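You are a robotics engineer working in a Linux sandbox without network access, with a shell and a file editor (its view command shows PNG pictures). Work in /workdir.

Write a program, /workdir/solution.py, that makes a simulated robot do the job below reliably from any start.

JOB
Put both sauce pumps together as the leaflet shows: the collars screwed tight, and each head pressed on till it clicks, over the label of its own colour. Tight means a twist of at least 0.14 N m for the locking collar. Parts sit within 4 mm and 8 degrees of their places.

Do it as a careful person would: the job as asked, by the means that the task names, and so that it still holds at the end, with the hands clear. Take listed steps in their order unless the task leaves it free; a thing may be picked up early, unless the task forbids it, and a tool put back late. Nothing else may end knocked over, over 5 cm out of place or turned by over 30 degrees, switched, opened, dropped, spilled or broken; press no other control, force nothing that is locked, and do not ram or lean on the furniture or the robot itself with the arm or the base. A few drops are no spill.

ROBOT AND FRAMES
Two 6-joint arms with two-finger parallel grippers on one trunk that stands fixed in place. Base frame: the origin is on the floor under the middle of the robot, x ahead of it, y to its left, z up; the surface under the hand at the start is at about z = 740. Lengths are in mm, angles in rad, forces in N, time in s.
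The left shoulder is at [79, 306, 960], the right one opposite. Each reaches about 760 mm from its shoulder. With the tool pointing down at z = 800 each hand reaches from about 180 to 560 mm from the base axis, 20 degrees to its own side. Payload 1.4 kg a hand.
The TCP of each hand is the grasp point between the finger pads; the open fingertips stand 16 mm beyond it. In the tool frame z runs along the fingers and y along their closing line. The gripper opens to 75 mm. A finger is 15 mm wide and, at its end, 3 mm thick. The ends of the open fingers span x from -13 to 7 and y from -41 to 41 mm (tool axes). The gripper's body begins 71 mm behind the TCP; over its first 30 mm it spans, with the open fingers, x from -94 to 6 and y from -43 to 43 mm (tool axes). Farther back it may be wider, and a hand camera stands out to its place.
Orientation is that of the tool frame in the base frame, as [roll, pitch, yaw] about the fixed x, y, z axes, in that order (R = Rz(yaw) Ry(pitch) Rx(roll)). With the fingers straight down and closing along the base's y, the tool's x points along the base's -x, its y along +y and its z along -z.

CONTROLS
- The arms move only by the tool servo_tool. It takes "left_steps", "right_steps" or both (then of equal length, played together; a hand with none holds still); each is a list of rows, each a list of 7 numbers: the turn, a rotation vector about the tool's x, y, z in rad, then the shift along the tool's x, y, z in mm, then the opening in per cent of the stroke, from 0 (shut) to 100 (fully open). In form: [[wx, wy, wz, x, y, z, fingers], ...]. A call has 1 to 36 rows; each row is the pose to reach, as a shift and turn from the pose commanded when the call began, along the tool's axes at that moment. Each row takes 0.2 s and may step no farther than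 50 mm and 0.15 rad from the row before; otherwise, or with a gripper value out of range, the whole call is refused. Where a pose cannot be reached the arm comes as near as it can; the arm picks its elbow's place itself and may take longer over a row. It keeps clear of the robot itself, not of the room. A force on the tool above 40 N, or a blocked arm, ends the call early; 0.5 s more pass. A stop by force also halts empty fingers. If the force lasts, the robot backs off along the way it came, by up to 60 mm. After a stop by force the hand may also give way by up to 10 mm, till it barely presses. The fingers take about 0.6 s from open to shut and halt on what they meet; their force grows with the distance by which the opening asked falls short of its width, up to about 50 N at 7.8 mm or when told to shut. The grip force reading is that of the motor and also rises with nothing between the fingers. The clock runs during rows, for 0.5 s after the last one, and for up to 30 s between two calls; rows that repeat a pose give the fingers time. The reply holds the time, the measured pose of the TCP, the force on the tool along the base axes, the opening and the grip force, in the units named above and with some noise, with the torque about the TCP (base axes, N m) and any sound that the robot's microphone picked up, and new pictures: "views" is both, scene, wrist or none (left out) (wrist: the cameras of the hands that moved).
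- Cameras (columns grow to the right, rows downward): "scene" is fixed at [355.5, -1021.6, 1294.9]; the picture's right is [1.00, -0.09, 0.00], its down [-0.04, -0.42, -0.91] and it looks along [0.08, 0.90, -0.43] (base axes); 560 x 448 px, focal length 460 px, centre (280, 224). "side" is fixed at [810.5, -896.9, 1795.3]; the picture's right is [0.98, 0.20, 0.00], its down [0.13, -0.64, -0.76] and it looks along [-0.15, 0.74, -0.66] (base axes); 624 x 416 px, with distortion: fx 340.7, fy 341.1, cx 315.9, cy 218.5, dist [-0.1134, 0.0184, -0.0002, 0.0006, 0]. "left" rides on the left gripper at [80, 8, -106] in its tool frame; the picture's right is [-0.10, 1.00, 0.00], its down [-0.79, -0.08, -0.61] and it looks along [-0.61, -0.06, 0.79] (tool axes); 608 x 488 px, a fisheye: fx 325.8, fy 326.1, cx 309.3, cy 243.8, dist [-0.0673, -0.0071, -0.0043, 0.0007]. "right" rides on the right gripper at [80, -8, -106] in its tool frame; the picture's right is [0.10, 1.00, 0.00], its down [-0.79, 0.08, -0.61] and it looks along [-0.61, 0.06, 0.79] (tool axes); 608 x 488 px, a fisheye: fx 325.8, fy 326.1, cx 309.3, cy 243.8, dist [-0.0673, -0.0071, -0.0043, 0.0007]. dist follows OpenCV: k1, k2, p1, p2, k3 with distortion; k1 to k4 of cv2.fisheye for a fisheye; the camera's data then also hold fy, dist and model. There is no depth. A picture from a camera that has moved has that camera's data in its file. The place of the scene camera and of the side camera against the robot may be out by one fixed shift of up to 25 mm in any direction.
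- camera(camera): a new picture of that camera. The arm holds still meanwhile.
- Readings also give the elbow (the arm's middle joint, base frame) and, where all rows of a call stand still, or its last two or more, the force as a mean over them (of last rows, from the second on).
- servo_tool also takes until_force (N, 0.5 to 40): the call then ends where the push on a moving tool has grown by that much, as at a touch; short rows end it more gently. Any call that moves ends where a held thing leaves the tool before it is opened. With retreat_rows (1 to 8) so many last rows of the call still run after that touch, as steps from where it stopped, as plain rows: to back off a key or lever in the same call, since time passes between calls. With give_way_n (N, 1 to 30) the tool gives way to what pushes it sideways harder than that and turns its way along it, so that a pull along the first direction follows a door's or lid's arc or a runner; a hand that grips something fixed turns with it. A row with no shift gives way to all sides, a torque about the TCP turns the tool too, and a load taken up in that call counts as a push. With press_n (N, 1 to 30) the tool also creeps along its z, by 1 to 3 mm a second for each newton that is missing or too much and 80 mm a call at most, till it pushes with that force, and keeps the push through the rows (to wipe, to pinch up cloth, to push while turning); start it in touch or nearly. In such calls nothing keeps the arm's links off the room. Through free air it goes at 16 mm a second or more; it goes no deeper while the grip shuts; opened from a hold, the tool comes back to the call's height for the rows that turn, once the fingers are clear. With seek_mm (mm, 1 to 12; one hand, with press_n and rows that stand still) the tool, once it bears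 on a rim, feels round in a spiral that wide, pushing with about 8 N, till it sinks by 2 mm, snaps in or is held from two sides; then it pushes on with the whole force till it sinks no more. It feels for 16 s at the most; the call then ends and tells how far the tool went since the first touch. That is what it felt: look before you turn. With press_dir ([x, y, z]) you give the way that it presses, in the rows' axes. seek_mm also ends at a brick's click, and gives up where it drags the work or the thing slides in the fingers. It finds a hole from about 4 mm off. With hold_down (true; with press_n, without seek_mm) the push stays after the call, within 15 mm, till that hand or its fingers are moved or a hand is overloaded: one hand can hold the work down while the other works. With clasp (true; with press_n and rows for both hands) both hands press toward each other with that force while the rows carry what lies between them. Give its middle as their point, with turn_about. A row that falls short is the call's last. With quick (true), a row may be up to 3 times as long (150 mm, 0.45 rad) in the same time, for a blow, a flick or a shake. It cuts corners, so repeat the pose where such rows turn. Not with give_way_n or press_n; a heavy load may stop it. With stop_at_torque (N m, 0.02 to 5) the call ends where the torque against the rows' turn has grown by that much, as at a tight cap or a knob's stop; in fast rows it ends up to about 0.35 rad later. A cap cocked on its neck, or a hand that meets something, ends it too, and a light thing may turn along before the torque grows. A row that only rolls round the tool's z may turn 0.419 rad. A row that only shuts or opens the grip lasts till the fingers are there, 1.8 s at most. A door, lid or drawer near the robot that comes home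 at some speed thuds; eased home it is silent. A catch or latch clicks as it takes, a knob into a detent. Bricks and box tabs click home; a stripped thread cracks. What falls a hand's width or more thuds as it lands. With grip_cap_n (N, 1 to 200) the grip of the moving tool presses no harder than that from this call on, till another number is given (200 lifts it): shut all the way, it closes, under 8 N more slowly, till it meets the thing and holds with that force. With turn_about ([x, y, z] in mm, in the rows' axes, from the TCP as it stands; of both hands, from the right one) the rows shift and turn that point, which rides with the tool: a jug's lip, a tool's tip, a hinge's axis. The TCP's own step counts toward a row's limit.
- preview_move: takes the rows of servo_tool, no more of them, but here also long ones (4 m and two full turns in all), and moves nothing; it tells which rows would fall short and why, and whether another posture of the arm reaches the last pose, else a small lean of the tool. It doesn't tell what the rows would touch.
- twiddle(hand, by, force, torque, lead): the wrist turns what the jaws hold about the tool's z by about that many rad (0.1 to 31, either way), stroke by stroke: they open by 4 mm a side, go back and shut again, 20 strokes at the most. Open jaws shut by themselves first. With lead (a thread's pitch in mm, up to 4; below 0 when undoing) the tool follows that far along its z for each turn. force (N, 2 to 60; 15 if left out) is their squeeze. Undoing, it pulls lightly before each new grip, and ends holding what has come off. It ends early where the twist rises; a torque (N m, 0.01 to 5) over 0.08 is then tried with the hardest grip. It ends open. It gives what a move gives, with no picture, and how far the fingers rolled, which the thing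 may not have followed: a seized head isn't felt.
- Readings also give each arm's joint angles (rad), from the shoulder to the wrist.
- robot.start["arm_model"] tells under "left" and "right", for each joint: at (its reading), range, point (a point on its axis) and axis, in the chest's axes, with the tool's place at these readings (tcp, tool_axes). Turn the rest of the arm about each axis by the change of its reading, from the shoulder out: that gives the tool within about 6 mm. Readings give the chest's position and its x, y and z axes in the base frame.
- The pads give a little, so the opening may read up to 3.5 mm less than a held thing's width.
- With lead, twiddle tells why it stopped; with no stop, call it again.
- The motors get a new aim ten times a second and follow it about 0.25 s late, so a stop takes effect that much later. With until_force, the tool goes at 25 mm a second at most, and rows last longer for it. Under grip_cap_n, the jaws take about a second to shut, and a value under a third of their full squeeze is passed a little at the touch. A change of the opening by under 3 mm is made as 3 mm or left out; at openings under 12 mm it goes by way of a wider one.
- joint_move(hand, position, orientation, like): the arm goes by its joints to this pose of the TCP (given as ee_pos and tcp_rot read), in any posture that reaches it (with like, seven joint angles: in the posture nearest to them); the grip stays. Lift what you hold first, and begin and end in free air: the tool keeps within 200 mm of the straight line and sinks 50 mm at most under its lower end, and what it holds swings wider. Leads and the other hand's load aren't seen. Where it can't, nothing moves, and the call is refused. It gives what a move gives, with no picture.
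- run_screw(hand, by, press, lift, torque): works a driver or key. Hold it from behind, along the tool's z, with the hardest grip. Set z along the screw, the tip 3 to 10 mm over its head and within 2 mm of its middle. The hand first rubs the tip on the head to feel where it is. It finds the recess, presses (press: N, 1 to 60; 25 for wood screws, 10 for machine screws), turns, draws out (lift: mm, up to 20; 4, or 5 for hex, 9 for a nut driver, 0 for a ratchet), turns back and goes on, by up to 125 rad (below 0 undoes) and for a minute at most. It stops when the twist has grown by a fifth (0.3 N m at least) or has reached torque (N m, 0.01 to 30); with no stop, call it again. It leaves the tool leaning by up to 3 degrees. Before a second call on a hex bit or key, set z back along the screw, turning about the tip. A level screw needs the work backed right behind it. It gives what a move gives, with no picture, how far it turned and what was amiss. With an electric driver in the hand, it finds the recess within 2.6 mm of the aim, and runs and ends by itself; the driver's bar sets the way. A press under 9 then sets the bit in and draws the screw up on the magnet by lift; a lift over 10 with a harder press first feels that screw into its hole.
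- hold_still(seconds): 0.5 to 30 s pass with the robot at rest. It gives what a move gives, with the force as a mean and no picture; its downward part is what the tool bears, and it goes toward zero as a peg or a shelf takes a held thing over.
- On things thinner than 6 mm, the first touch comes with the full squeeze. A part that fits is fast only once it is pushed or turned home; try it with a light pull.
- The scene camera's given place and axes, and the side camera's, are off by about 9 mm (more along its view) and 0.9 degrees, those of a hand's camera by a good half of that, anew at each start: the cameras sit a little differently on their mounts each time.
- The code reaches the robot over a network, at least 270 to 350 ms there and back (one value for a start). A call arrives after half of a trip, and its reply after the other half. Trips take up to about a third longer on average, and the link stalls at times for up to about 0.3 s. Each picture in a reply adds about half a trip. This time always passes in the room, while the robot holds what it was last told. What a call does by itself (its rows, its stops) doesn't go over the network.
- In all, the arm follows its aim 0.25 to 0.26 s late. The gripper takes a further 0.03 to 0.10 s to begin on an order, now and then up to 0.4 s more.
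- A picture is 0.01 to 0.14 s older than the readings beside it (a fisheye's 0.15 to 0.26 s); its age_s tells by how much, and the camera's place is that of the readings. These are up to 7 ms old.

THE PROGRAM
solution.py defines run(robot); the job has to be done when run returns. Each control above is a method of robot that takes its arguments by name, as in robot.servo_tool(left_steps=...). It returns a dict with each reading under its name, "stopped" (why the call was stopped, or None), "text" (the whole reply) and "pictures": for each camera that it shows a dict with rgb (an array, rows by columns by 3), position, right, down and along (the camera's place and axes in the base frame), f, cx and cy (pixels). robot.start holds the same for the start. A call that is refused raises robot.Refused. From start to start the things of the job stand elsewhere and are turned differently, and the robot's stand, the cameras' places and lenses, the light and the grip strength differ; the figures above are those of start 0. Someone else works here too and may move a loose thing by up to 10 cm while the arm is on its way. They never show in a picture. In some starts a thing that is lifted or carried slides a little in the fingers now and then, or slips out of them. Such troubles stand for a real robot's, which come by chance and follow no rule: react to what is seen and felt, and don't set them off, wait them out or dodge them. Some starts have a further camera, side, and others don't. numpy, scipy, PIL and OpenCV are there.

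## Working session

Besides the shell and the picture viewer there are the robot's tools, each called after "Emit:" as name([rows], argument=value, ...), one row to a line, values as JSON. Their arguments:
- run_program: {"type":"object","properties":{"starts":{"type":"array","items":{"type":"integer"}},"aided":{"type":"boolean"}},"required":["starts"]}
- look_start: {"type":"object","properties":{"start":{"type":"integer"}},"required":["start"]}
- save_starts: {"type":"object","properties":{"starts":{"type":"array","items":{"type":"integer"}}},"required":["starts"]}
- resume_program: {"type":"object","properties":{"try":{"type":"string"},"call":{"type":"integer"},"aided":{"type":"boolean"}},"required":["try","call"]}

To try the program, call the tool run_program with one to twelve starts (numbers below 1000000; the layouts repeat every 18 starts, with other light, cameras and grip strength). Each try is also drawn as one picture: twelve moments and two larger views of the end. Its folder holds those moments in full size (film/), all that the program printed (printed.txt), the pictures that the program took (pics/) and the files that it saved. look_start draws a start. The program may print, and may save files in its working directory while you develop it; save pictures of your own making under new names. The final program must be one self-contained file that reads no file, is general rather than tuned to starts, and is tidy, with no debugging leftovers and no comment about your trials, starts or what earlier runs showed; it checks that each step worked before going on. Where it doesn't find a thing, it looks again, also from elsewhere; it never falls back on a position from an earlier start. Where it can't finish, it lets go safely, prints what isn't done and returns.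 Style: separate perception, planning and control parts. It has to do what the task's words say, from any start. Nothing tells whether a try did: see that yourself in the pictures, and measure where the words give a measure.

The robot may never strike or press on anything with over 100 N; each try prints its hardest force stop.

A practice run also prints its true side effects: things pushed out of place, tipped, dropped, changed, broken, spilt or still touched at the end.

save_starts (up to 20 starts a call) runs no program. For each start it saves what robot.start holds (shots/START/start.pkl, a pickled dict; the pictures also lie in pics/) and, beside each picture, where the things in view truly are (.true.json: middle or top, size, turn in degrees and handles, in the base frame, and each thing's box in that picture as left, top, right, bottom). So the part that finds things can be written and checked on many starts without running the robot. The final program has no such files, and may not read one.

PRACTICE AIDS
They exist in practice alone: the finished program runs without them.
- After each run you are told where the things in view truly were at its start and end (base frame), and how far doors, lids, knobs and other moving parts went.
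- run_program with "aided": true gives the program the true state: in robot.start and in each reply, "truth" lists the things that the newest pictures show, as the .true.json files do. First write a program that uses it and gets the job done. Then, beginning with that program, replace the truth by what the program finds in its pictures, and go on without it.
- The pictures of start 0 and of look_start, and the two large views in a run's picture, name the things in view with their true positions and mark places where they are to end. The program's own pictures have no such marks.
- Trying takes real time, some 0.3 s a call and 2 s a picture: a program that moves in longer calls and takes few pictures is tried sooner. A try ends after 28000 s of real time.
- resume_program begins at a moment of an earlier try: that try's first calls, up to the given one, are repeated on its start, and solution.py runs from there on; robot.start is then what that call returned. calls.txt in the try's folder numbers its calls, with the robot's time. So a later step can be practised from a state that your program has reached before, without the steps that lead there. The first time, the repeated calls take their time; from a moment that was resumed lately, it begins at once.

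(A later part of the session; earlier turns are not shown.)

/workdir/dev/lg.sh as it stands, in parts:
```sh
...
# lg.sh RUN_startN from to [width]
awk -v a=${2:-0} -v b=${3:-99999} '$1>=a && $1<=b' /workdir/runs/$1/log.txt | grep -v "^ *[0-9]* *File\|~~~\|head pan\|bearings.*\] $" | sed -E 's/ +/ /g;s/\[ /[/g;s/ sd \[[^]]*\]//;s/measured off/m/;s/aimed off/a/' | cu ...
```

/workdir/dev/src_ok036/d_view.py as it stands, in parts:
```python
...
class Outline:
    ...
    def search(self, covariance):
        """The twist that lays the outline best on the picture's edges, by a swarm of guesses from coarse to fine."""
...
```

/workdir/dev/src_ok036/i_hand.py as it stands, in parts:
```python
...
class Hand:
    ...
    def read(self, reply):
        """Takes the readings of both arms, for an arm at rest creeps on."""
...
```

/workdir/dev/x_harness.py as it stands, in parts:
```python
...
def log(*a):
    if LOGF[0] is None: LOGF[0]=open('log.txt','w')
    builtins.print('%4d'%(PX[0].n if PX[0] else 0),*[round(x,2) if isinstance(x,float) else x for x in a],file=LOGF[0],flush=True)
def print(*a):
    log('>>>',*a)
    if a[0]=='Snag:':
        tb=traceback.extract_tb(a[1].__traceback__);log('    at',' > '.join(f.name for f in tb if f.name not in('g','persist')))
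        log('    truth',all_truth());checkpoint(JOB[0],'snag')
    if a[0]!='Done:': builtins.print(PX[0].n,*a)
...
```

View /workdir/v/a.jpg

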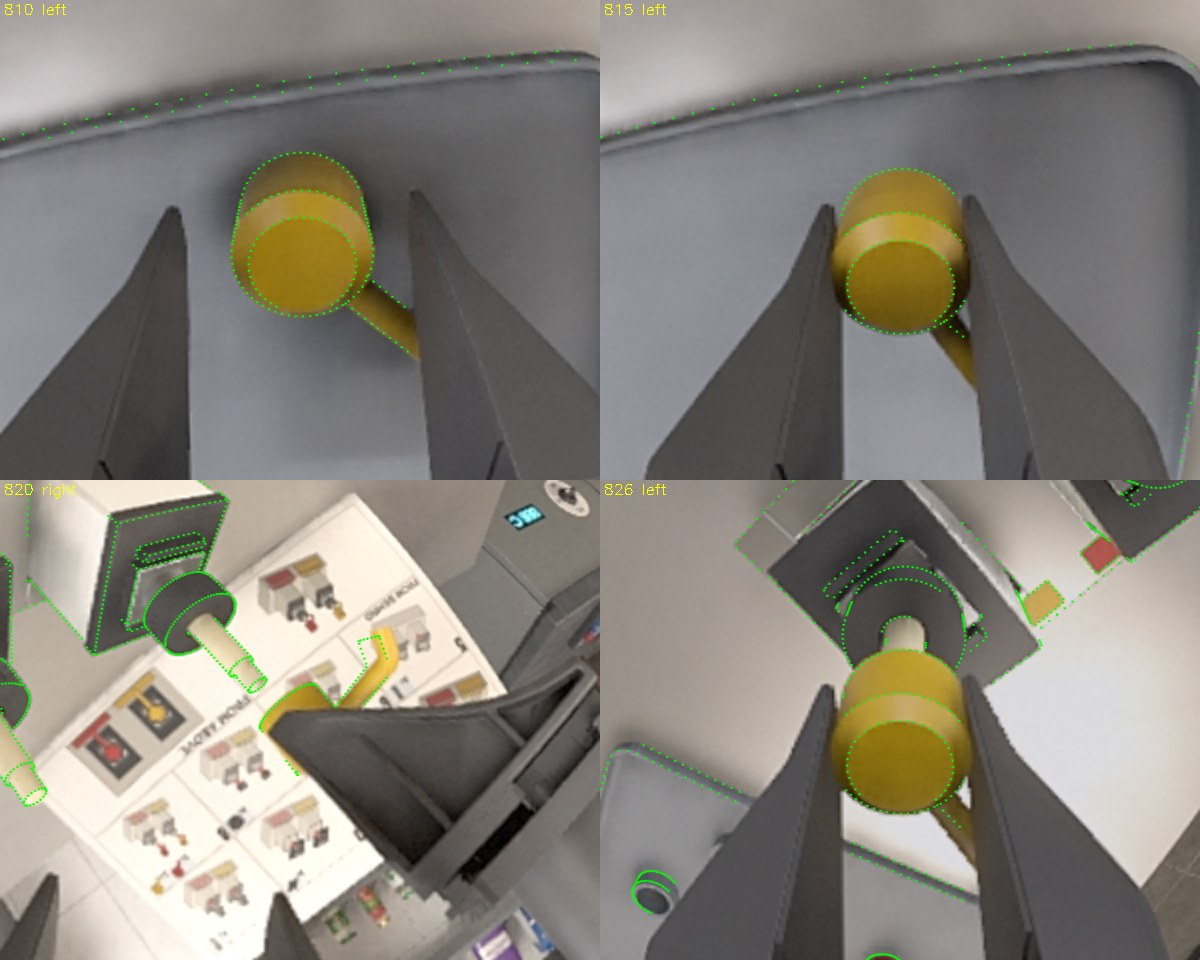

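```bash
cd /workdir; cat > dev/st.py <<'EOF'
import sys,re,glob,collections,numpy as np
np.set_printoptions(precision=2,suppress=True,linewidth=200)
R=collections.defaultdict(list)
for d in sorted(glob.glob(f'/workdir/runs/{sys.argv[1]}_start*'),key=lambda d:int(d.split('start')[1])):
    L=open(d+'/log.txt').read().split('\n');dips=0;last=None;push=0;o=[];q=1;mode=0
    for l in L:
        if ' dipped' in l: dips+=1
        if ' lowered' in l: push=re.search(r'lowered \(\d+, (\d+)',l).group(1)
        if 'measured' in l or 'SCREWED' in l: last=l
        if 'TAKE' in l: mode=1
        if 'gripped' in l: mode=0
        if ' look' in l and mode:
            for n,a,b in re.findall(r'\*(\w+):([\d.]+)/(\d+)',l):
                if int(b)>20: R['q_'+n].append(float(a))
        if 'Done: fitting' in l:
            k=re.search(r'fitting the (?:\w+ (?=head))?(\w+)',l).group(1);v=[float(x) for x in re.findall(r'-?\d+\.?\d*',last.split('off')[1].split('sd')[0])]
            R[k].append(v[:7]);o.append('%s%d/%s'%(k[:2],dips,push));dips=0
        if 'Done: screw' in l: R['screwed'].append([float(x) for x in re.findall(r'-?\d+\.?\d*',last.split('off')[1])][:6]+[0])
    print(d.split('_')[-1],' '.join(o))
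for k,v in R.items():
    v=np.array(v)
    if k.startswith('q_'): print(k,np.sort(v)[:6],len(v))
    else: print(k,'lat max %.1f z %.1f..%.1f tilt max %.1f q %.2f..%.2f'%(np.hypot(v[:,0],v[:,1]).max(),v[:,2].min(),v[:,2].max(),np.hypot(v[:,3],v[:,4]).max(),v[:,6].min(),v[:,6].max()),'yaw max %.1f'%abs(v[:,5]).max())
EOF
python dev/st.py 036; for s in 0 1 2 3; do grep "tight True" runs/036_start$s/log.txt | cut -c1-260; done; grep -h "stroke" runs/036_start1/log.txt | head -8 | cut -c1-200
```

```text
start0 ja1/3 ja1/3 li2/6 li1/20 ba1/4 ba1/4 sp1/0 sp1/0 pi1/6 pi1/2 co1/5 co1/5 he1/10 he1/14
start1 ja1/3 ja1/3 li1/28 li1/6 ba1/4 ba1/4 sp1/0 sp1/0 pi1/6 pi1/6 co1/3 co1/3 he2/18 he5/14
start2 ja1/3 ja2/3 li1/6 li1/6 ba1/4 ba1/4 sp2/0 sp1/0 pi1/6 pi1/6 co1/3 co1/3 he2/18 he1/14
start3 ja1/3 ja1/3 li1/6 li1/6 ba1/4 ba1/4 sp1/0 sp1/0 pi2/6 pi1/6 co1/3 co2/5 he11/14 he1/14
q_jar [0.61 0.62 0.62 0.63 0.63 0.64] 27
jar lat max 2.8 z -43.8..-40.8 tilt max 0.6 q 0.59..0.78 yaw max 0.5
q_lid [0.12 0.68 0.69 0.7  0.7  0.71] 29
lid lat max 2.8 z -6.3..-4.7 tilt max 0.6 q 0.71..0.82 yaw max 1.0
q_barrel [0.59 0.61 0.64 0.65 0.65 0.67] 24
barrel lat max 2.0 z -81.8..-79.5 tilt max 1.2 q 0.70..0.84 yaw max 1.0
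q_spring [0.61 0.61 0.75 0.76 0.77 0.77] 24
spring lat max 2.8 z -39.4..-30.7 tilt max 1.9 q 0.25..0.36 yaw max 0.8
q_piston [0.61 0.68 0.68 0.7  0.7  0.71] 24
piston lat max 2.9 z -44.3..-42.8 tilt max 1.7 q 0.62..0.76 yaw max 1.6
q_collar [0.01 0.7  0.71 0.72 0.75 0.78] 26
collar lat max 1.1 z -36.9..-36.0 tilt max 0.5 q 0.71..0.78 yaw max 43.4
screwed lat max 2.9 z -42.1..-40.6 tilt max 1.0 q 0.00..0.00 yaw max 49.3
q_yellowh [0.58 0.59 0.61 0.65 0.71 0.74] 18
head lat max 1.5 z -11.7..-10.6 tilt max 1.5 q 0.71..0.82 yaw max 1.3
q_redhead [0.77 0.78 0.8  0.82 0.83 0.83] 12
 660  stroke 208 tight True total 1088 idle 0.07 z -41.4 -0.04 -0.01 -0.01 0.02 0.04 0.01 -0.01 -0.04 -0.01 0.01 -0.01 0.08 0.15 0.14 0.15 0.17 0.22 0.21 0.22 0.24 0.24 0.23 0.22 0.21 0.42 F [-1.  -1.1 -0.6] M [ 0.08  0.03 -0.01]
 812  stroke 193 tight True total 1073 idle 0.08 z -41.2 0.00 -0.01 -0.06 0.02 -0.03 0.03 0.00 -0.03 -0.04 -0.01 0.07 0.17 0.21 0.20 0.24 0.21 0.27 F [0.  1.6 1.6] M [ 0.06  0.06 -0.04]
 626  stroke 206 tight True total 1086 idle 0.05 z -41.9 0.00 -0.01 0.01 0.01 0.00 -0.03 -0.04 0.01 -0.02 0.00 -0.01 0.08 0.13 0.19 0.20 0.21 0.21 0.26 0.22 0.24 0.24 0.23 0.24 0.44 F [-2.3  2.  -0.5] M [-0.04 -0.03 -0.03]
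 814  stroke 124 tight True total 1084 idle 0.06 z -41.2 0.02 -0.01 0.00 -0.01 0.03 0.02 0.07 0.22 0.23 0.21 0.21 0.20 0.22 0.48 F [ 2.9 -1.9  1.1] M [ 0.05  0.03 -0.04]
 684  stroke 40 tight True total 1090 idle 0.08 z -42.4 -0.05 0.03 0.15 0.17 0.21 0.20 0.21 0.21 0.18 0.40 F [ 3.1 -0.7  4.2] M [ 0.03 -0.01 -0.11]
 851  stroke 133 tight True total 1083 idle 0.06 z -41.2 0.00 -0.01 0.03 0.03 0.00 0.02 0.00 0.12 0.15 0.19 0.18 0.24 0.21 0.24 0.23 0.23 0.24 0.31 F [ 3.8 -0.5  2. ] M [ 0.05  0.05 -0.09]
 610  stroke 207 tight True total 1087 idle 0.07 z -40.9 -0.04 -0.01 -0.01 0.01 0.04 -0.01 0.01 -0.01 -0.01 -0.04 -0.03 0.12 0.12 0.14 0.17 0.20 0.21 0.22 0.26 0.24 0.22 0.27 0.28 F [ 0.3 -1.1  1.2] M [ 0.04 -0.01 -0.08]
 798  stroke 210 tight True total 1090 idle 0.07 z -41.6 -0.02 -0.04 -0.01 0.00 -0.03 0.02 -0.01 0.00 -0.02 0.01 -0.02 0.06 0.22 0.19 0.19 0.18 0.26 0.27 F [ 0.3 -0.7  0.1] M [-0.05  0.02 -0.05]
 532  stroke 220 tight False total 220 idle 0.05 z -37.9 0.00 0.00 -0.01 -0.00 0.00 -0.02 0.00 -0.01 0.01 -0.01 0.01 0.00 0.00 F [ 2.1 -0.3  3.1] M [-0.03  0.06  0.05]
 553  stroke 220 tight False total 440 idle 0.05 z -38.5 0.02 -0.02 0.01 0.01 0.02 0.00 0.02 0.00 0.01 0.00 0.01 0.03 0.03 0.02 F [0.9 0.  1.6] M [-0.05  0.04  0.07]
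 574  stroke 220 tight False total 660 idle 0.05 z -39.5 0.00 -0.02 0.03 0.00 -0.03 -0.02 0.00 0.01 0.01 0.01 -0.02 -0.02 0.00 0.02 F [ 0.6 -0.9  2. ] M [-0.05 -0.02  0.07]
 595  stroke 220 tight False total 880 idle 0.05 z -40.4 0.00 -0.01 -0.02 0.01 0.04 0.00 0.00 0.02 -0.04 0.01 0.02 -0.03 -0.04 -0.02 F [ 2.4 -0.5  2.5] M [-0.02  0.07  0.03]
 626  stroke 206 tight True total 1086 idle 0.05 z -41.9 0.00 -0.01 0.01 0.01 0.00 -0.03 -0.04 0.01 -0.02 0.00 -0.01 0.08 0.13 0.19 0.20 0.21 0.21 0.26 0.22 0.24 0.24 0.23 0.24 0.44 F [-2.3  2.  -0.5]
 695  stroke 160 tight False total 160 idle 0.06 z -36.8 0.00 0.01 -0.02 -0.05 0.00 0.01 -0.02 -0.00 -0.03 -0.01 F [-3.3  3.   3.1] M [-0.08 -0.07  0.04]
 715  stroke 160 tight False total 320 idle 0.06 z -37.9 -0.00 -0.04 0.03 0.03 -0.00 0.00 0.00 -0.00 0.00 -0.04 0.03 F [-5.   2.4  2.9] M [-0.01 -0.09  0.08]
 734  stroke 160 tight False total 480 idle 0.06 z -38.6 0.00 0.02 0.03 0.00 -0.03 0.06 -0.00 0.00 -0.03 0.02 -0.03 F [-2.8  1.7  2.4] M [-0.01 -0.08  0.03]
```

```bash
cd /workdir; for s in 0 1 2; do echo == $s; awk '/CHECKPOINT fitting the (yellow|red) head/{p=1} p' runs/036_start$s/log.txt | grep -A3 "TAKE\|dipped\|lowered" | grep "TAKE\|lowered\|dipped\|measured" | sed -E 's/ +/ /g;s/\[ /[/g;s/ sd \[[^]]*\]//;s/measured off/m/;s/ M \[.*//;s/ q 0.*\| hea/ hea/;s/at mouth.*F/F/' | cut -c1-110; done; grep -B12 "Done: fitting the jar" runs/036_start*/log.txt | grep "measured" | awk '{print}' | sed -E 's/ +/ /g;s/\[ /[/g;s/ sd \[[^]]*\]//;s/measured off/m/;s/runs.036_//' | cut -c1-130
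```

```text
== 0
 817 TAKE yellow head right at [353. -500. 739.] tilt 1 pitch 40 cost 4.8 h 6
 835 lowered (0, 2) off [-32.7 -123.6 -193.6] rot [-0.1 0.5 -100.7] F [-0.1 0.1 5.1]
 839 TAKE yellow head right at [274. -143. 740.] tilt 0 pitch 10 cost 0.9 h 6
 864 dipped off [-1.4 -0.2 -2.2] rot [-0.3 0.2 0.2] F [-1.2 -1.2 2.7]
 866 m [0.1 -0.9 -2.4] rot [-0.7 -0. 0.1] hea [305 -32 944] y-18 t1 pis [312 -11 889] y-157 t0
 867 lowered (0, 6) off [-0.2 -1.8 -4.9] rot [0. -0.4 -0. ] F [1.3 1.3 4.9]
 869 m [0.1 -0.5 -5. ] rot [-0.1 -0.4 0.1] hea [304 -33 941] y-18 t0 pis [312 -11 889] y-157 t1
 870 lowered (6, 10) off [-0.6 -0.4 -9.1] rot [-0.3 -0. 0.2] F [0.8 -0.5 13.4]
 872 m [-0.3 0.1 -8.4] rot [0.2 -0.2 0.1] hea [304 -33 939] y-18 t1 pis [312 -11 888] y-157 t1
 873 lowered (10, 10) off [-0.2 0. -12.5] rot [0.3 -0.2 0. ] F [0.4 0.4 14.5]
 875 m [-0.2 -0.1 -11.9] rot [-0.1 -0.3 0.1] hea [304 -33 935] y-18 t1 pis [311 -12 888] y-157 t1
 881 TAKE red head left at [315. 302. 744.] tilt 0 pitch -20 cost 2.0 h 6
 909 dipped off [-0.4 -0. -2.4] rot [-0.1 0.4 0.1] F [-4.1 1.6 2.2]
 911 m [-1.1 -0.2 -1.8] rot [-0.1 0.4 0.2] hea [403 -65 945] y-18 t1 pis [411 -44 889] y-51 t1
 912 lowered (0, 6) off [-0.1 -0.4 -6.2] rot [-0.1 -0.1 0.1] F [0.9 0.2 7.2]
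 914 m [-0.4 -0.3 -5.5] rot [-0.1 0.1 0.2] hea [404 -65 941] y-18 t1 pis [411 -44 889] y-51 t1
 915 lowered (6, 6) off [-0.7 -1.6 -7.4] rot [-0.4 0.1 0.2] F [1.8 1.5 11.7]
 917 m [-0.5 -1.1 -7.2] rot [-0.6 0.4 0.3] hea [404 -66 939] y-18 t1 pis [411 -44 888] y-50 t1
 918 lowered (6, 10) off [-0.2 -0.6 -7.6] rot [-0.6 0.2 0.2] F [2.3 0.9 13.1]
 920 m [-0.6 -1. -7.6] rot [-0.7 0.2 0.2] hea [404 -66 939] y-18 t1 pis [411 -45 888] y-51 t1
 921 lowered (10, 14) off [-1.2 -0.9 -9.5] rot [-0.5 0.2 -0.1] F [-0.2 0.9 15.9]
== 1
 819 TAKE yellow head right at [415. -439. 739.] tilt 0 pitch 40 cost 3.5 h 6
 840 dipped off [-0.1 0.3 -0.9] rot [-0.3 -0.1 -0.4] F [-1.4 0.1 1.1]
 842 m [0.1 0.3 -1.3] rot [-0.3 -0.2 -0.5] hea [371 93 945] y-24 t1 pis [380 114 889] y-136 t0
 848 dipped off [-0.1 -0.2 -1.6] rot [-0.2 0. -0. ] F [-3.1 -2.8 1.4]
 850 m [0.2 0.2 -1.6] rot [-0.2 0.1 0. ] hea [371 93 945] y-24 t1 pis [380 113 889] y-136 t0
 851 lowered (0, 6) off [1.6 1.1 -2.6] rot [0.3 -0.6 -0. ] F [1.6 1.4 4.9]
 853 m [0.4 0.3 -2.7] rot [0.3 -0.5 -0. ] hea [372 94 943] y-24 t1 pis [381 114 889] y-136 t1
 854 lowered (6, 10) off [-1.4 0.5 -8.3] rot [-0.2 0.1 0.1] F [-1.9 -2.1 10. ]
 856 m [0.2 0.3 -7.6] rot [-0.3 0.1 0.2] hea [371 94 939] y-24 t1 pis [380 114 888] y-136 t0
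 857 lowered (10, 10) off [2.2 0.6 -7.1] rot [0.5 -0.8 0.1] F [1.4 1.9 10.5]
 859 m [0.2 0.3 -7.1] rot [0.7 -0.9 0. ] hea [372 95 939] y-24 t1 pis [381 114 888] y-136 t1
 860 lowered (10, 14) off [1.4 -0.5 -9.7] rot [-0.3 -0.1 -0.1] F [-2.3 -1.8 15. ]
 862 m [0.4 0.3 -8.3] rot [-0.2 -0.1 -0.1] hea [373 95 938] y-24 t1 pis [381 115 888] y-135 t1
 863 lowered (14, 18) off [-0.9 -0.4 -12.2] rot [0. -0.2 -0.1] F [0.5 -0.1 14.8]
 865 m [0.3 -0.1 -12. ] rot [0.2 -0.4 -0.1] hea [372 95 934] y-24 t0 pis [381 115 888] y-135 t1
 871 TAKE red head left at [392. 392. 744.] tilt 0 pitch 20 cost 1.8 h 6
 895 dipped off [-0.6 0. -0.9] rot [0.2 0.1 -0.1] F [0.2 0.7 2.7]
 897 m [-0.7 -0.4 -0.7] rot [0.3 0.2 -0. ] hea [467 50 945] y-25 t0 pis [476 69 889] y-43 t0
 903 dipped off [-1.2 0.8 -1.6] rot [0.2 0.2 0.1] F [-1.5 1. 2.3]
 905 m [-1. 0.9 -1.4] rot [0.5 0.3 0.3] hea [467 51 944] y-24 t1 pis [477 70 889] y-43 t1
 913 dipped off [-0.4 0.2 -1.4] rot [0. 0.4 0. ] F [-0.8 -0.1 2.6]
 915 m [-0.5 1. -1.6] rot [0.3 0.2 0.3] hea [468 50 944] y-24 t1 pis [477 70 889] y-43 t1
 921 dipped off [-0.2 0.2 -0.9] rot [0. 0.2 0.2] F [-0.1 0.3 2.7]
 923 m [0.1 1.2 -1.2] rot [0.3 0.2 0.3] hea [468 50 945] y-24 t1 pis [477 70 889] y-43 t1
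 928 dipped off [-0.1 0.4 -2.3] rot [0. 0.2 -0.2] F [-3.3 1.4 0.7]
 930 m [-0.2 0.6 -1.8] rot [0. -0.1 -0.1] hea [468 49 944] y-25 t1 pis [477 69 889] y-43 t0
 931 lowered (0, 6) off [-0.7 0.2 -4.7] rot [0. 0.1 -0. ] F [1.6 -0.9 5.2]
 933 m [-0.2 1.2 -4.8] rot [-0.1 0.1 0. ] hea [468 49 941] y-25 t1 pis [477 69 889] y-42 t0
 934 lowered (6, 6) off [-0.4 0.6 -5.3] rot [-0.2 0. -0. ] F [0. -1.5 6.2]
 936 m [-0.1 1.3 -5.2] rot [-0. 0.1 0. ] hea [468 49 941] y-25 t1 pis [477 69 889] y-42 t0
 937 lowered (6, 10) off [1. 1. -7.4] rot [-0.1 -0.2 -0. ] F [1.5 -1.1 13.9]
 939 m [-0.1 0.9 -7.2] rot [-0.1 -0.2 0.1] hea [469 48 939] y-25 t1 pis [477 69 888] y-42 t1
 940 lowered (10, 14) off [-0.1 0.9 -12.7] rot [0. 0.1 0.1] F [-0.6 0.6 17. ]
 942 m [-0.2 1.4 -11.9] rot [-0. -0.1 0.1] hea [469 48 934] y-25 t1 pis [477 68 888] y-42 t1
== 2
 856 TAKE yellow head left at [340. -197. 744.] tilt 0 pitch 30 cost 2.2 h 6
 880 dipped off [0.3 -1. -0.8] rot [0. -0.2 -0.3] F [-1. 0.4 2.2]
 882 m [0.3 0.1 -1.2] rot [0.3 -0.4 -0.3] hea [460 86 945] y41 t0 pis [445 103 889] y-83 t0
 888 dipped off [-0. 0.5 -1.5] rot [-0.1 0.3 -0. ] F [-2.9 0.6 2.3]
 890 m [-0.4 -0.5 -2. ] rot [-0. 0.4 -0.1] hea [459 86 945] y42 t1 pis [445 103 889] y-83 t1
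 891 lowered (0, 6) off [-1.3 -1.4 -5.1] rot [-0.3 -0.5 -0.3] F [1.9 -1.7 4.8]
 893 m [-0.8 0.2 -5.5] rot [-0.2 -0.4 -0.1] hea [459 87 941] y42 t1 pis [444 103 889] y-83 t1
 894 lowered (6, 6) off [0.9 -0.9 -7.8] rot [-0.2 -0.2 -0.1] F [-2.5 0.5 6.7]
 896 m [0.5 -0.7 -6.9] rot [-0.2 -0.7 0.1] hea [461 86 940] y42 t1 pis [445 102 888] y-83 t1
 897 lowered (6, 10) off [-0.3 0.3 -9.5] rot [-0. -0.3 0.2] F [-2. 0.9 11.6]
 899 m [0.5 -0.5 -8.8] rot [-0.4 -0.6 -0.2] hea [461 86 939] y42 t0 pis [445 102 888] y-83 t1
 900 lowered (10, 14) off [-0.8 -0.3 -10.3] rot [-0.1 0.2 -0.1] F [-1.7 0.6 14.3]
 902 m [0.4 -0.7 -9.1] rot [-0.2 0.1 -0.5] hea [461 86 938] y42 t0 pis [445 102 888] y-83 t1
 903 lowered (14, 18) off [-3.1 -0.4 -15.5] rot [-0.2 0.3 -0. ] F [0.9 -0.3 18.5]
 911 TAKE red head left at [359. 385. 744.] tilt 0 pitch -10 cost 1.2 h 6
 938 dipped off [0. -0.4 -2.3] rot [0.1 0.3 0. ] F [-2.7 0.6 1. ]
 940 m [-0.2 0. -2.2] rot [-0. 0.3 0.1] hea [537 153 944] y41 t1 pis [522 169 889] y-126 t0
 941 lowered (0, 6) off [-1.8 -0.2 -5.4] rot [0. 0.2 0.1] F [1.7 1.2 5. ]
 943 m [-1.8 -0.7 -5.3] rot [0. 0.1 0.1] hea [535 152 941] y41 t1 pis [521 169 889] y-126 t1
 944 lowered (6, 6) off [-0.3 0.7 -8.2] rot [0. 0.1 0.3] F [-0.6 0.2 8.3]
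 946 m [0.2 -0.6 -6.6] rot [-0.1 -0.3 0.2] hea [537 152 940] y41 t0 pis [522 169 888] y-126 t1
 947 lowered (6, 10) off [0.8 -0.9 -9.3] rot [-0.2 -0.4 -0.3] F [-1.1 0.3 13.6]
 949 m [0.4 -0.8 -8. ] rot [-0.4 -0.4 -0.2] hea [537 152 938] y41 t0 pis [522 169 888] y-127 t1
 950 lowered (10, 14) off [-1.1 -1.5 -13.5] rot [-0.2 0.2 -0.2] F [0.2 0.1 19. ]
 952 m [-0.6 -1.4 -12.5] rot [-0.6 0.3 -0.3] hea [537 152 934] y41 t0 pis [522 169 888] y-126 t0
start0/log.txt- 76 m [-1.5 1.2 -30.3] rot [-0.3 0.6 0.3] q 0.59 st 0.0 | jar [311 -10 811] y162 t1 sta [361 -27 765] y-18 t0
start0/log.txt- 79 m [-1.4 1.5 -43.1] rot [0.2 0.5 0.2] q 0.66 st 0.0 | jar [311 -10 799] y162 t1 sta [361 -27 765] y-18 t0
start0/log.txt- 84 m [-1.1 1.7 -43.7] rot [-0. -0.2 -0.1] q 0.73 st 0.0 | jar [311 -10 798] y162 t0 sta [361 -27 765] y-18 t0
start0/log.txt- 116 m [-1.4 -0.2 -30.2] rot [0.1 0.1 0.2] q 0.63 st 0.0 | jar [409 -44 811] y162 t1 sta [361 -27 765] y-18 t0
start0/log.txt- 119 m [-1.7 -0.4 -43.1] rot [0.2 0.2 -0. ] q 0.65 st 0.0 | jar [409 -44 799] y162 t0 sta [361 -27 765] y-18 t0
start0/log.txt- 124 m [-1.5 -0.9 -43.6] rot [0.2 0.2 -0.1] q 0.77 st 0.0 | jar [409 -45 798] y162 t0 sta [361 -27 765] y-18 t0
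start1/log.txt- 82 m [-1.5 1. -28.7] rot [0.4 0.5 -0.1] q 0.74 st 0.0 | jar [380 114 812] y156 t1 sta [428 91 765] y-24 t0
start1/log.txt- 85 m [-1.3 1.5 -42.2] rot [0.6 0.6 -0.1] q 0.76 st 0.0 | jar [380 114 799] y156 t1 sta [428 91 765] y-24 t0
start1/log.txt- 90 m [-0.9 1.3 -42.5] rot [0. 0.1 -0.5] q 0.78 st 0.0 | jar [380 114 798] y156 t0 sta [428 91 765] y-24 t0
start1/log.txt- 121 m [-1.4 -0.9 -30.4] rot [-0.1 0.3 -0.1] q 0.69 st 0.0 | jar [474 69 811] y-24 t1 sta [428 91 765] y-24 t0
start1/log.txt- 124 m [-1.3 -0.5 -42.5] rot [-0.1 0.4 -0.1] q 0.69 st 0.0 | jar [475 70 799] y-24 t1 sta [428 91 765] y-24 t0
start1/log.txt- 129 m [-0.9 -0.8 -43.2] rot [0.2 -0. 0.1] q 0.75 st 0.0 | jar [474 69 798] y-24 t0 sta [428 91 765] y-24 t0
start2/log.txt- 98 m [-2.5 0.1 -30.2] rot [-0.4 1.1 0.1] q 0.62 st 0.1 | jar [442 102 810] y-139 t1 sta [482 136 765] y41 t0
start2/log.txt- 101 m [-2.9 0. -42.3] rot [-0.1 0.4 -0.1] q 0.66 st 0.1 | jar [441 102 799] y-139 t0 sta [482 136 765] y41 t0
start2/log.txt- 106 m [-2.8 -0.4 -42.4] rot [-0.2 0.2 -0.1] q 0.66 st 0.1 | jar [441 102 798] y-139 t0 sta [482 136 765] y41 t0
start2/log.txt- 147 m [-1.6 0.1 -32.5] rot [0.5 0.2 -0.5] q 0.62 st 0.1 | jar [520 170 809] y-139 t1 sta [482 136 765] y41 t0
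start2/log.txt- 150 m [-1.7 0.8 -43.4] rot [0.3 0.3 -0.2] q 0.65 st 0.1 | jar [520 170 799] y-139 t0 sta [482 136 765] y41 t0
start2/log.txt- 155 m [-2.2 -0.2 -43.8] rot [-0.3 0.5 -0.5] q 0.59 st 0.1 | jar [520 170 798] y-139 t0 sta [482 136 765] y41 t0
start3/log.txt- 81 m [-1.1 -0.9 -42. ] rot [-0.4 0.4 -0. ] q 0.75 st 0.0 | jar [493 248 799] y-113 t1 sta [473 201 765] y-114 t0
start3/log.txt- 86 m [-1.4 -0.8 -40.8] rot [-0.6 -0.2 -0.2] q 0.72 st 0.0 | jar [493 248 798] y-114 t0 sta [473 201 765] y-114 t0
start3/log.txt- 118 m [-0.6 0.2 -42.5] rot [-0.3 0.1 -0.1] q 0.76 st 0.0 | jar [452 154 799] y-114 t1 sta [473 201 765] y-114 t0
start3/log.txt- 123 m [-1.4 -0.1 -43.2] rot [-0.1 0.3 -0.1] q 0.68 st 0.0 | jar [452 154 798] y-114 t0 sta [473 201 765] y-114 t0
```

```bash
cd /workdir; wc -l src/*.py; cat dev/build.sh; cat src/a_geometry.py src/b_arm.py
```

```text
   181 src/a_geometry.py
   121 src/b_arm.py
   256 src/c_shapes.py
   221 src/d_view.py
   317 src/e_scene.py
   256 src/f_finder.py
   171 src/g_plan.py
   277 src/h_grips.py
   222 src/i_hand.py
   152 src/j_eyes.py
   241 src/k_fitter.py
    83 src/k_screwer.py
    84 src/l_job.py
  2582 total
#!/bin/bash
# usage: build.sh [extra files appended]
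cd /workdir; cat src/*.py "$@" > solution.py; python -c "import ast;ast.parse(open('solution.py').read())" && wc -l solution.py
"""Puts two sauce pumps together as their leaflet shows, with two soft arms and their hand cameras."""

import contextlib
import itertools
from collections import namedtuple

import cv2
import numpy as np
from scipy import ndimage
from scipy.linalg import block_diag
from scipy.spatial import ConvexHull

# ======================================================================
# Geometry (mm, rad; poses are 4 x 4 matrices)
# ======================================================================

EX, EY, EZ = np.eye(3)
FINGERS_DOWN = np.diag([-1.0, 1.0, -1.0])


def unit(v):
    v = np.asarray(v, float)
    return v / (np.linalg.norm(v, axis=-1, keepdims=True) + 1e-12)


def wrap(angle, period=2 * np.pi):
    return (angle + period / 2) % period - period / 2


def rotation(vector):
    return cv2.Rodrigues(np.asarray(vector, float))[0]


def rotation_vector(matrix):
    axis = np.array([matrix[2, 1] - matrix[1, 2], matrix[0, 2] - matrix[2, 0], matrix[1, 0] - matrix[0, 1]]) / 2
    sine, cosine = np.linalg.norm(axis), (np.trace(matrix) - 1) / 2
    if cosine < -0.99:
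        return cv2.Rodrigues(np.ascontiguousarray(matrix))[0].ravel()
    return axis * (np.arctan2(sine, cosine) / sine if sine > 1e-9 else 1.0)


def pose(position=(0, 0, 0), turn=None):
    result = np.eye(4)
    result[:3, 3] = position
    if turn is not None:
        result[:3, :3] = turn
    return result


def upright(x, y, z, yaw=0.0):
    return pose((x, y, z), rotation(EZ * yaw))


def inverse(p):
    return pose(-p[:3, :3].T @ p[:3, 3], p[:3, :3].T)


def apply(p, points):
    return np.asarray(points, float) @ p[:3, :3].T + p[:3, 3]


def nudged(p, twist):
    """The pose shifted by twist[:3] and turned about its own origin by twist[3:]."""
    return pose(p[:3, 3] + twist[:3], rotation(twist[3:]) @ p[:3, :3])


def difference(p, reference):
    """The twist that nudges reference to p."""
    return np.r_[p[:3, 3] - reference[:3, 3], rotation_vector(p[:3, :3] @ reference[:3, :3].T)]


def shifted(p, shift):
    return pose(p[:3, 3] + shift, p[:3, :3])


def yaw_of(p):
    return np.arctan2(p[1, 0] - p[0, 1], p[0, 0] + p[1, 1])


def tilt_of(p):
    return np.arccos(np.clip(p[2, 2], -1, 1))


def cross_matrix(v):
    return np.array([[0, -v[2], v[1]], [v[2], 0, -v[0]], [-v[1], v[0], 0]])


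def about(point):
    """Turns a twist about the base frame's origin into the same twist about a point."""
    return np.block([[np.eye(3), -cross_matrix(point)], [np.zeros((3, 3)), np.eye(3)]])


class Solid:
    """A convex body round some points: its half-spaces, and points along its edges."""

    def __init__(self, points, spacing=5.0):
        self.points = np.asarray(points, float)
        hull = ConvexHull(self.points)
        self.planes = np.unique(hull.equations.round(4), axis=0)
        self.middle = (self.points.min(0) + self.points.max(0)) / 2
        self.radius = np.linalg.norm(self.points - self.middle, axis=1).max()
        lines = []
        for face, neighbours in enumerate(hull.neighbors):
            for corner, other in enumerate(neighbours):
                if other > face and hull.equations[face, :3] @ hull.equations[other, :3] < 0.999:
                    start, end = self.points[np.delete(hull.simplices[face], corner)]
                    lines.append(np.linspace(start, end, 2 + int(np.linalg.norm(end - start) / spacing)))
        self.outline = np.unique(np.vstack(lines).round(2), axis=0)

    def distance(self, points):
        """A lower bound of the distance to each point, negative inside."""
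        return (points @ self.planes[:, :3].T + self.planes[:, 3]).max(-1)

    def hides(self, eye, points, margin):
        """Whether the body, grown by margin, stands between the eye and each point."""
        start = self.planes[:, :3] @ eye + self.planes[:, 3] - margin
        rate = (points - eye) @ self.planes[:, :3].T + 1e-9
        crossing = -start / rate
        enter = np.where(rate < 0, crossing, 0).max(1)
        leave = np.where(rate > 0, crossing, 1).min(1)
        return enter < np.minimum(leave, 1)


def block(low, high, spacing=5.0):
    return Solid(list(itertools.product(*zip(low, high))), spacing)


def drum(radius, bottom, top, frame=np.eye(4), top_radius=None, spacing=8.0):
    angles = np.arange(16) * np.pi / 8
    rings = ((radius, bottom), (top_radius or radius, top))
    return Solid(apply(frame, [(r * np.cos(a), r * np.sin(a), z) for r, z in rings for a in angles]), spacing)


class Bulk:
    """Solids at their places; each piece is (solid, pose)."""

    def __init__(self, pieces=()):
        self.pieces = list(pieces)
        self.middles = np.array([apply(place, solid.middle) for solid, place in self.pieces]).reshape(-1, 3)
        self.radii = np.array([solid.radius for solid, _ in self.pieces])

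    def __add__(self, other):
        return Bulk(self.pieces + other.pieces)

    def lowest(self):
        return min((solid.points @ place[2, :3]).min() + place[2, 3] for solid, place in self.pieces)

    def corners(self):
        return np.vstack([apply(place, solid.points) for solid, place in self.pieces])

    def apart_from(self, point, margin):
        """Only the pieces that are farther than a margin from a point."""
        return Bulk((solid, place) for solid, place in self.pieces if solid.distance(apply(inverse(place), point)) > margin)

    def gap(self, other, enough):
        """The distance to another bulk (negative where they overlap), but no more than enough."""
        apart = np.linalg.norm(self.middles[:, None] - other.middles, axis=2) - self.radii[:, None] - other.radii
        for i, k in np.argwhere(apart < enough):
            (first, first_place), (second, second_place) = self.pieces[i], other.pieces[k]
            forth = inverse(second_place) @ first_place
            back = inverse(forth)
            if max(second.distance(apply(forth, first.middle)) - first.radius,
                   first.distance(apply(back, second.middle)) - second.radius) < enough:
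                enough = min(enough, second.distance(apply(forth, first.outline)).min(),
                             first.distance(apply(back, second.outline)).min())
        return enough

    def hides(self, eye, points, margin):
        """Whether any of it stands between the eye and each point."""
        hidden = np.zeros(len(points), bool)
        if not self.pieces:
            return hidden
        sight, to_middles = points - eye, self.middles - eye
        lengths = (sight * sight).sum(1)[:, None]
        products = sight @ to_middles.T
        along = np.clip(products / lengths, 0, 1)
        near = along * (along * lengths - 2 * products) + (to_middles ** 2).sum(1) < (self.radii + abs(margin)) ** 2
        for k in np.flatnonzero(near.any(0)):
            solid, back, asked = self.pieces[k][0], inverse(self.pieces[k][1]), near[:, k] & ~hidden
            hidden[asked] = solid.hides(apply(back, eye), apply(back, points[asked]), margin)
        return hidden


# ======================================================================
# The arms' geometry
# ======================================================================

SQUARE_POSTURE = np.array([0, 0, 1, 1, 1, 0]) * np.pi / 2


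def swing(axis, point, angle):
    """The motion of a turn about a line."""
    turn = rotation(axis * angle)
    return pose(point - turn @ point, turn)


class Kinematics:
    """An arm as it is built: a turning base, three joints in one upright plane, and two at the wrist."""

    def __init__(self, model, chest):
        self.indices = [i for i, axis in enumerate(model["axis"]) if any(axis)]
        self.first_joints = np.array(model["at"])[self.indices]
        self.range = np.array(model["range"])[self.indices]
        self.zero = self.first_joints
        self.points = np.array(model["point"])[self.indices] + chest
        self.axes = unit(np.array(model["axis"])[self.indices])
        self.zero_tool = pose(np.add(model["tcp"], chest), np.array(model["tool_axes"]).T)
        tool, self.points, axes = self.forward(SQUARE_POSTURE)
        self.zero, self.axes, self.zero_tool = SQUARE_POSTURE, axes.round(), pose(tool[:3, 3], tool[:3, :3].round())
        self.points[:, 1] = self.points[0, 1]
        self.points[4:] = (self.points[5, 0], self.points[0, 1], self.points[4, 2])
        self.base = self.points[0]
        self.wrist = apply(inverse(self.zero_tool), self.points[5])

    def forward(self, joints):
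        """The tool's pose, and a point on each joint's axis with the axis."""
        motion, points, axes = np.eye(4), [], []
        for axis, point, angle in zip(self.axes, self.points, joints - self.zero):
            points.append(motion[:3, :3] @ point + motion[:3, 3])
            axes.append(motion[:3, :3] @ axis)
            motion = motion @ swing(axis, point, angle)
        return motion @ self.zero_tool, np.array(points), np.array(axes)

    def tool(self, joints):
        return self.forward(joints)[0]

    def jacobian(self, joints, point):
        """The twist about a point for a turn of each joint."""
        _, points, axes = self.forward(joints)
        return np.vstack([np.cross(axes, point - points).T, axes.T])

    def gravity(self, joints):
        """Roughly the torque (N m) that the arm's own weight puts on each joint."""
        tool, points, axes = self.forward(joints)
        centres = np.array([points[0], (points[1] + points[2]) / 2, (points[2] + points[3]) / 2, points[4], points[5],
                            apply(tool, (-44, 0, -90))])
        weights = np.triu(np.tile([0, 1.2, 0.9, 0.45, 0.4, 0.7], (6, 1))) * 9.81e-3
        moments = weights @ centres - weights.sum(1)[:, None] * points
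        return axes[:, 1] * moments[:, 0] - axes[:, 0] * moments[:, 1]

    def solve(self, tools):
        """The joints for one tool pose or many; NaN where the arm is too short."""
        tools = np.asarray(tools)
        wrist = tools[..., :3, :3] @ self.wrist + tools[..., :3, 3]
        out, across = wrist[..., 0] - self.base[0], wrist[..., 1] - self.base[1]
        yaw = np.arctan2(across, out)
        turn = tools[..., :3, :3] @ self.zero_tool[:3, :3].T
        cos, sin = np.cos(yaw)[..., None], np.sin(yaw)[..., None]
        ahead, aside = cos * turn[..., 0, :] + sin * turn[..., 1, :], cos * turn[..., 1, :] - sin * turn[..., 0, :]
        pitch = np.arctan2(ahead[..., 2], turn[..., 2, 2])
        lean, roll = np.arcsin(np.clip(-aside[..., 2], -1, 1)), np.arctan2(aside[..., 0], aside[..., 1])
        shoulder, elbow, knuckle, hinge = self.points[1:5, 2] + 1j * (self.points[1:5, 0] - self.base[0])
        upper, fore = elbow - shoulder, knuckle - elbow
        goal = wrist[..., 2] + 1j * np.hypot(out, across) - (hinge - knuckle) * np.exp(1j * pitch) - shoulder
        cosine = (abs(goal) ** 2 - abs(upper) ** 2 - abs(fore) ** 2) / (2 * abs(upper) * abs(fore))
        bend = np.arccos(np.where(abs(cosine) < 1, cosine, np.nan)) - np.angle(fore / upper)
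        lift = np.angle(goal) - np.angle(upper + fore * np.exp(1j * np.nan_to_num(bend)))
        angles = np.stack([yaw, lift, bend, pitch - lift - bend, lean, roll], -1)
        return self.zero + angles * self.axes.sum(1)

    def leeway(self, joints):
        """How far (rad) the joints are from their ends and the arm from being stretched; negative if beyond."""
        ends = np.minimum(joints - self.range[:, 0], self.range[:, 1] - joints).min(-1)
        return np.nan_to_num(np.minimum(ends, (joints[..., 2] - 0.45) / 2), nan=-1)


def finger_piece(*sections):
    """A piece of a finger in tool axes, its pad at y = 0; a section is (z, the x of its back, its thickness)."""
    return Solid([(x, y, z) for z, back, thickness in sections for x in (back, 7) for y in (0, thickness)], 3.0)


FINGER = (finger_piece((16, -6.5, 2.6), (-9, -28, 7.2)), finger_piece((-9, -28, 7.2), (-50, -65, 24), (-71, -85, 25)))
PAD = np.array([-1.0, 0, 10])
FINGERTIP_CORNERS = np.array([(7, 0, 16), (-6.5, 0, 16), (-28, 0, -9)])
PALM = (block((-95, -46, -101), (8, 46, -64), 8.0), drum(33, -205, -101, pose((-44, 0, 0)), spacing=16.0))
CAMERA_BODY = block((-17, -17, -22), (17, 17, 3))
CAMERA_STALK = block((0, -12, -124), (75, 12, -108), 8.0)
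LINK = drum(44, -30, 285, spacing=25.0)
KNUCKLE = drum(44, -40, 100, spacing=20.0)
WRIST_MOTOR = drum(36, 0, 108, spacing=20.0)
OTHER_FINGER = tuple(Solid(piece.points * (1, -1, 1), 3.0) for piece in FINGER)
FULL_OPENING = 75.0


def gripper_bulk(tool, opening):
    one, other = (tool @ pose((0, sign * opening / 2, 0)) for sign in (1, -1))
    return Bulk([(piece, one) for piece in FINGER] + [(piece, other) for piece in OTHER_FINGER]
                + [(piece, tool) for piece in PALM])


def pointing(origin, direction):
    """A pose whose z runs along a direction."""
    z = unit(direction)
    x = unit(np.cross(EY if abs(z[1]) < 0.9 else EX, z))
    return pose(origin, np.array([x, np.cross(z, x), z]).T)


def link_bulk(points, axes):
    """The arm from its shoulder to its wrist."""
    forward = axes[4] * np.sign(axes[4] @ np.cross(axes[3], points[3] - points[4]))
    return Bulk([(LINK, pointing(points[1], points[2] - points[1])), (LINK, pointing(points[2], points[3] - points[2])),
                 (KNUCKLE, pointing(points[3], points[4] - points[3])), (WRIST_MOTOR, pointing(points[4], forward))])
```

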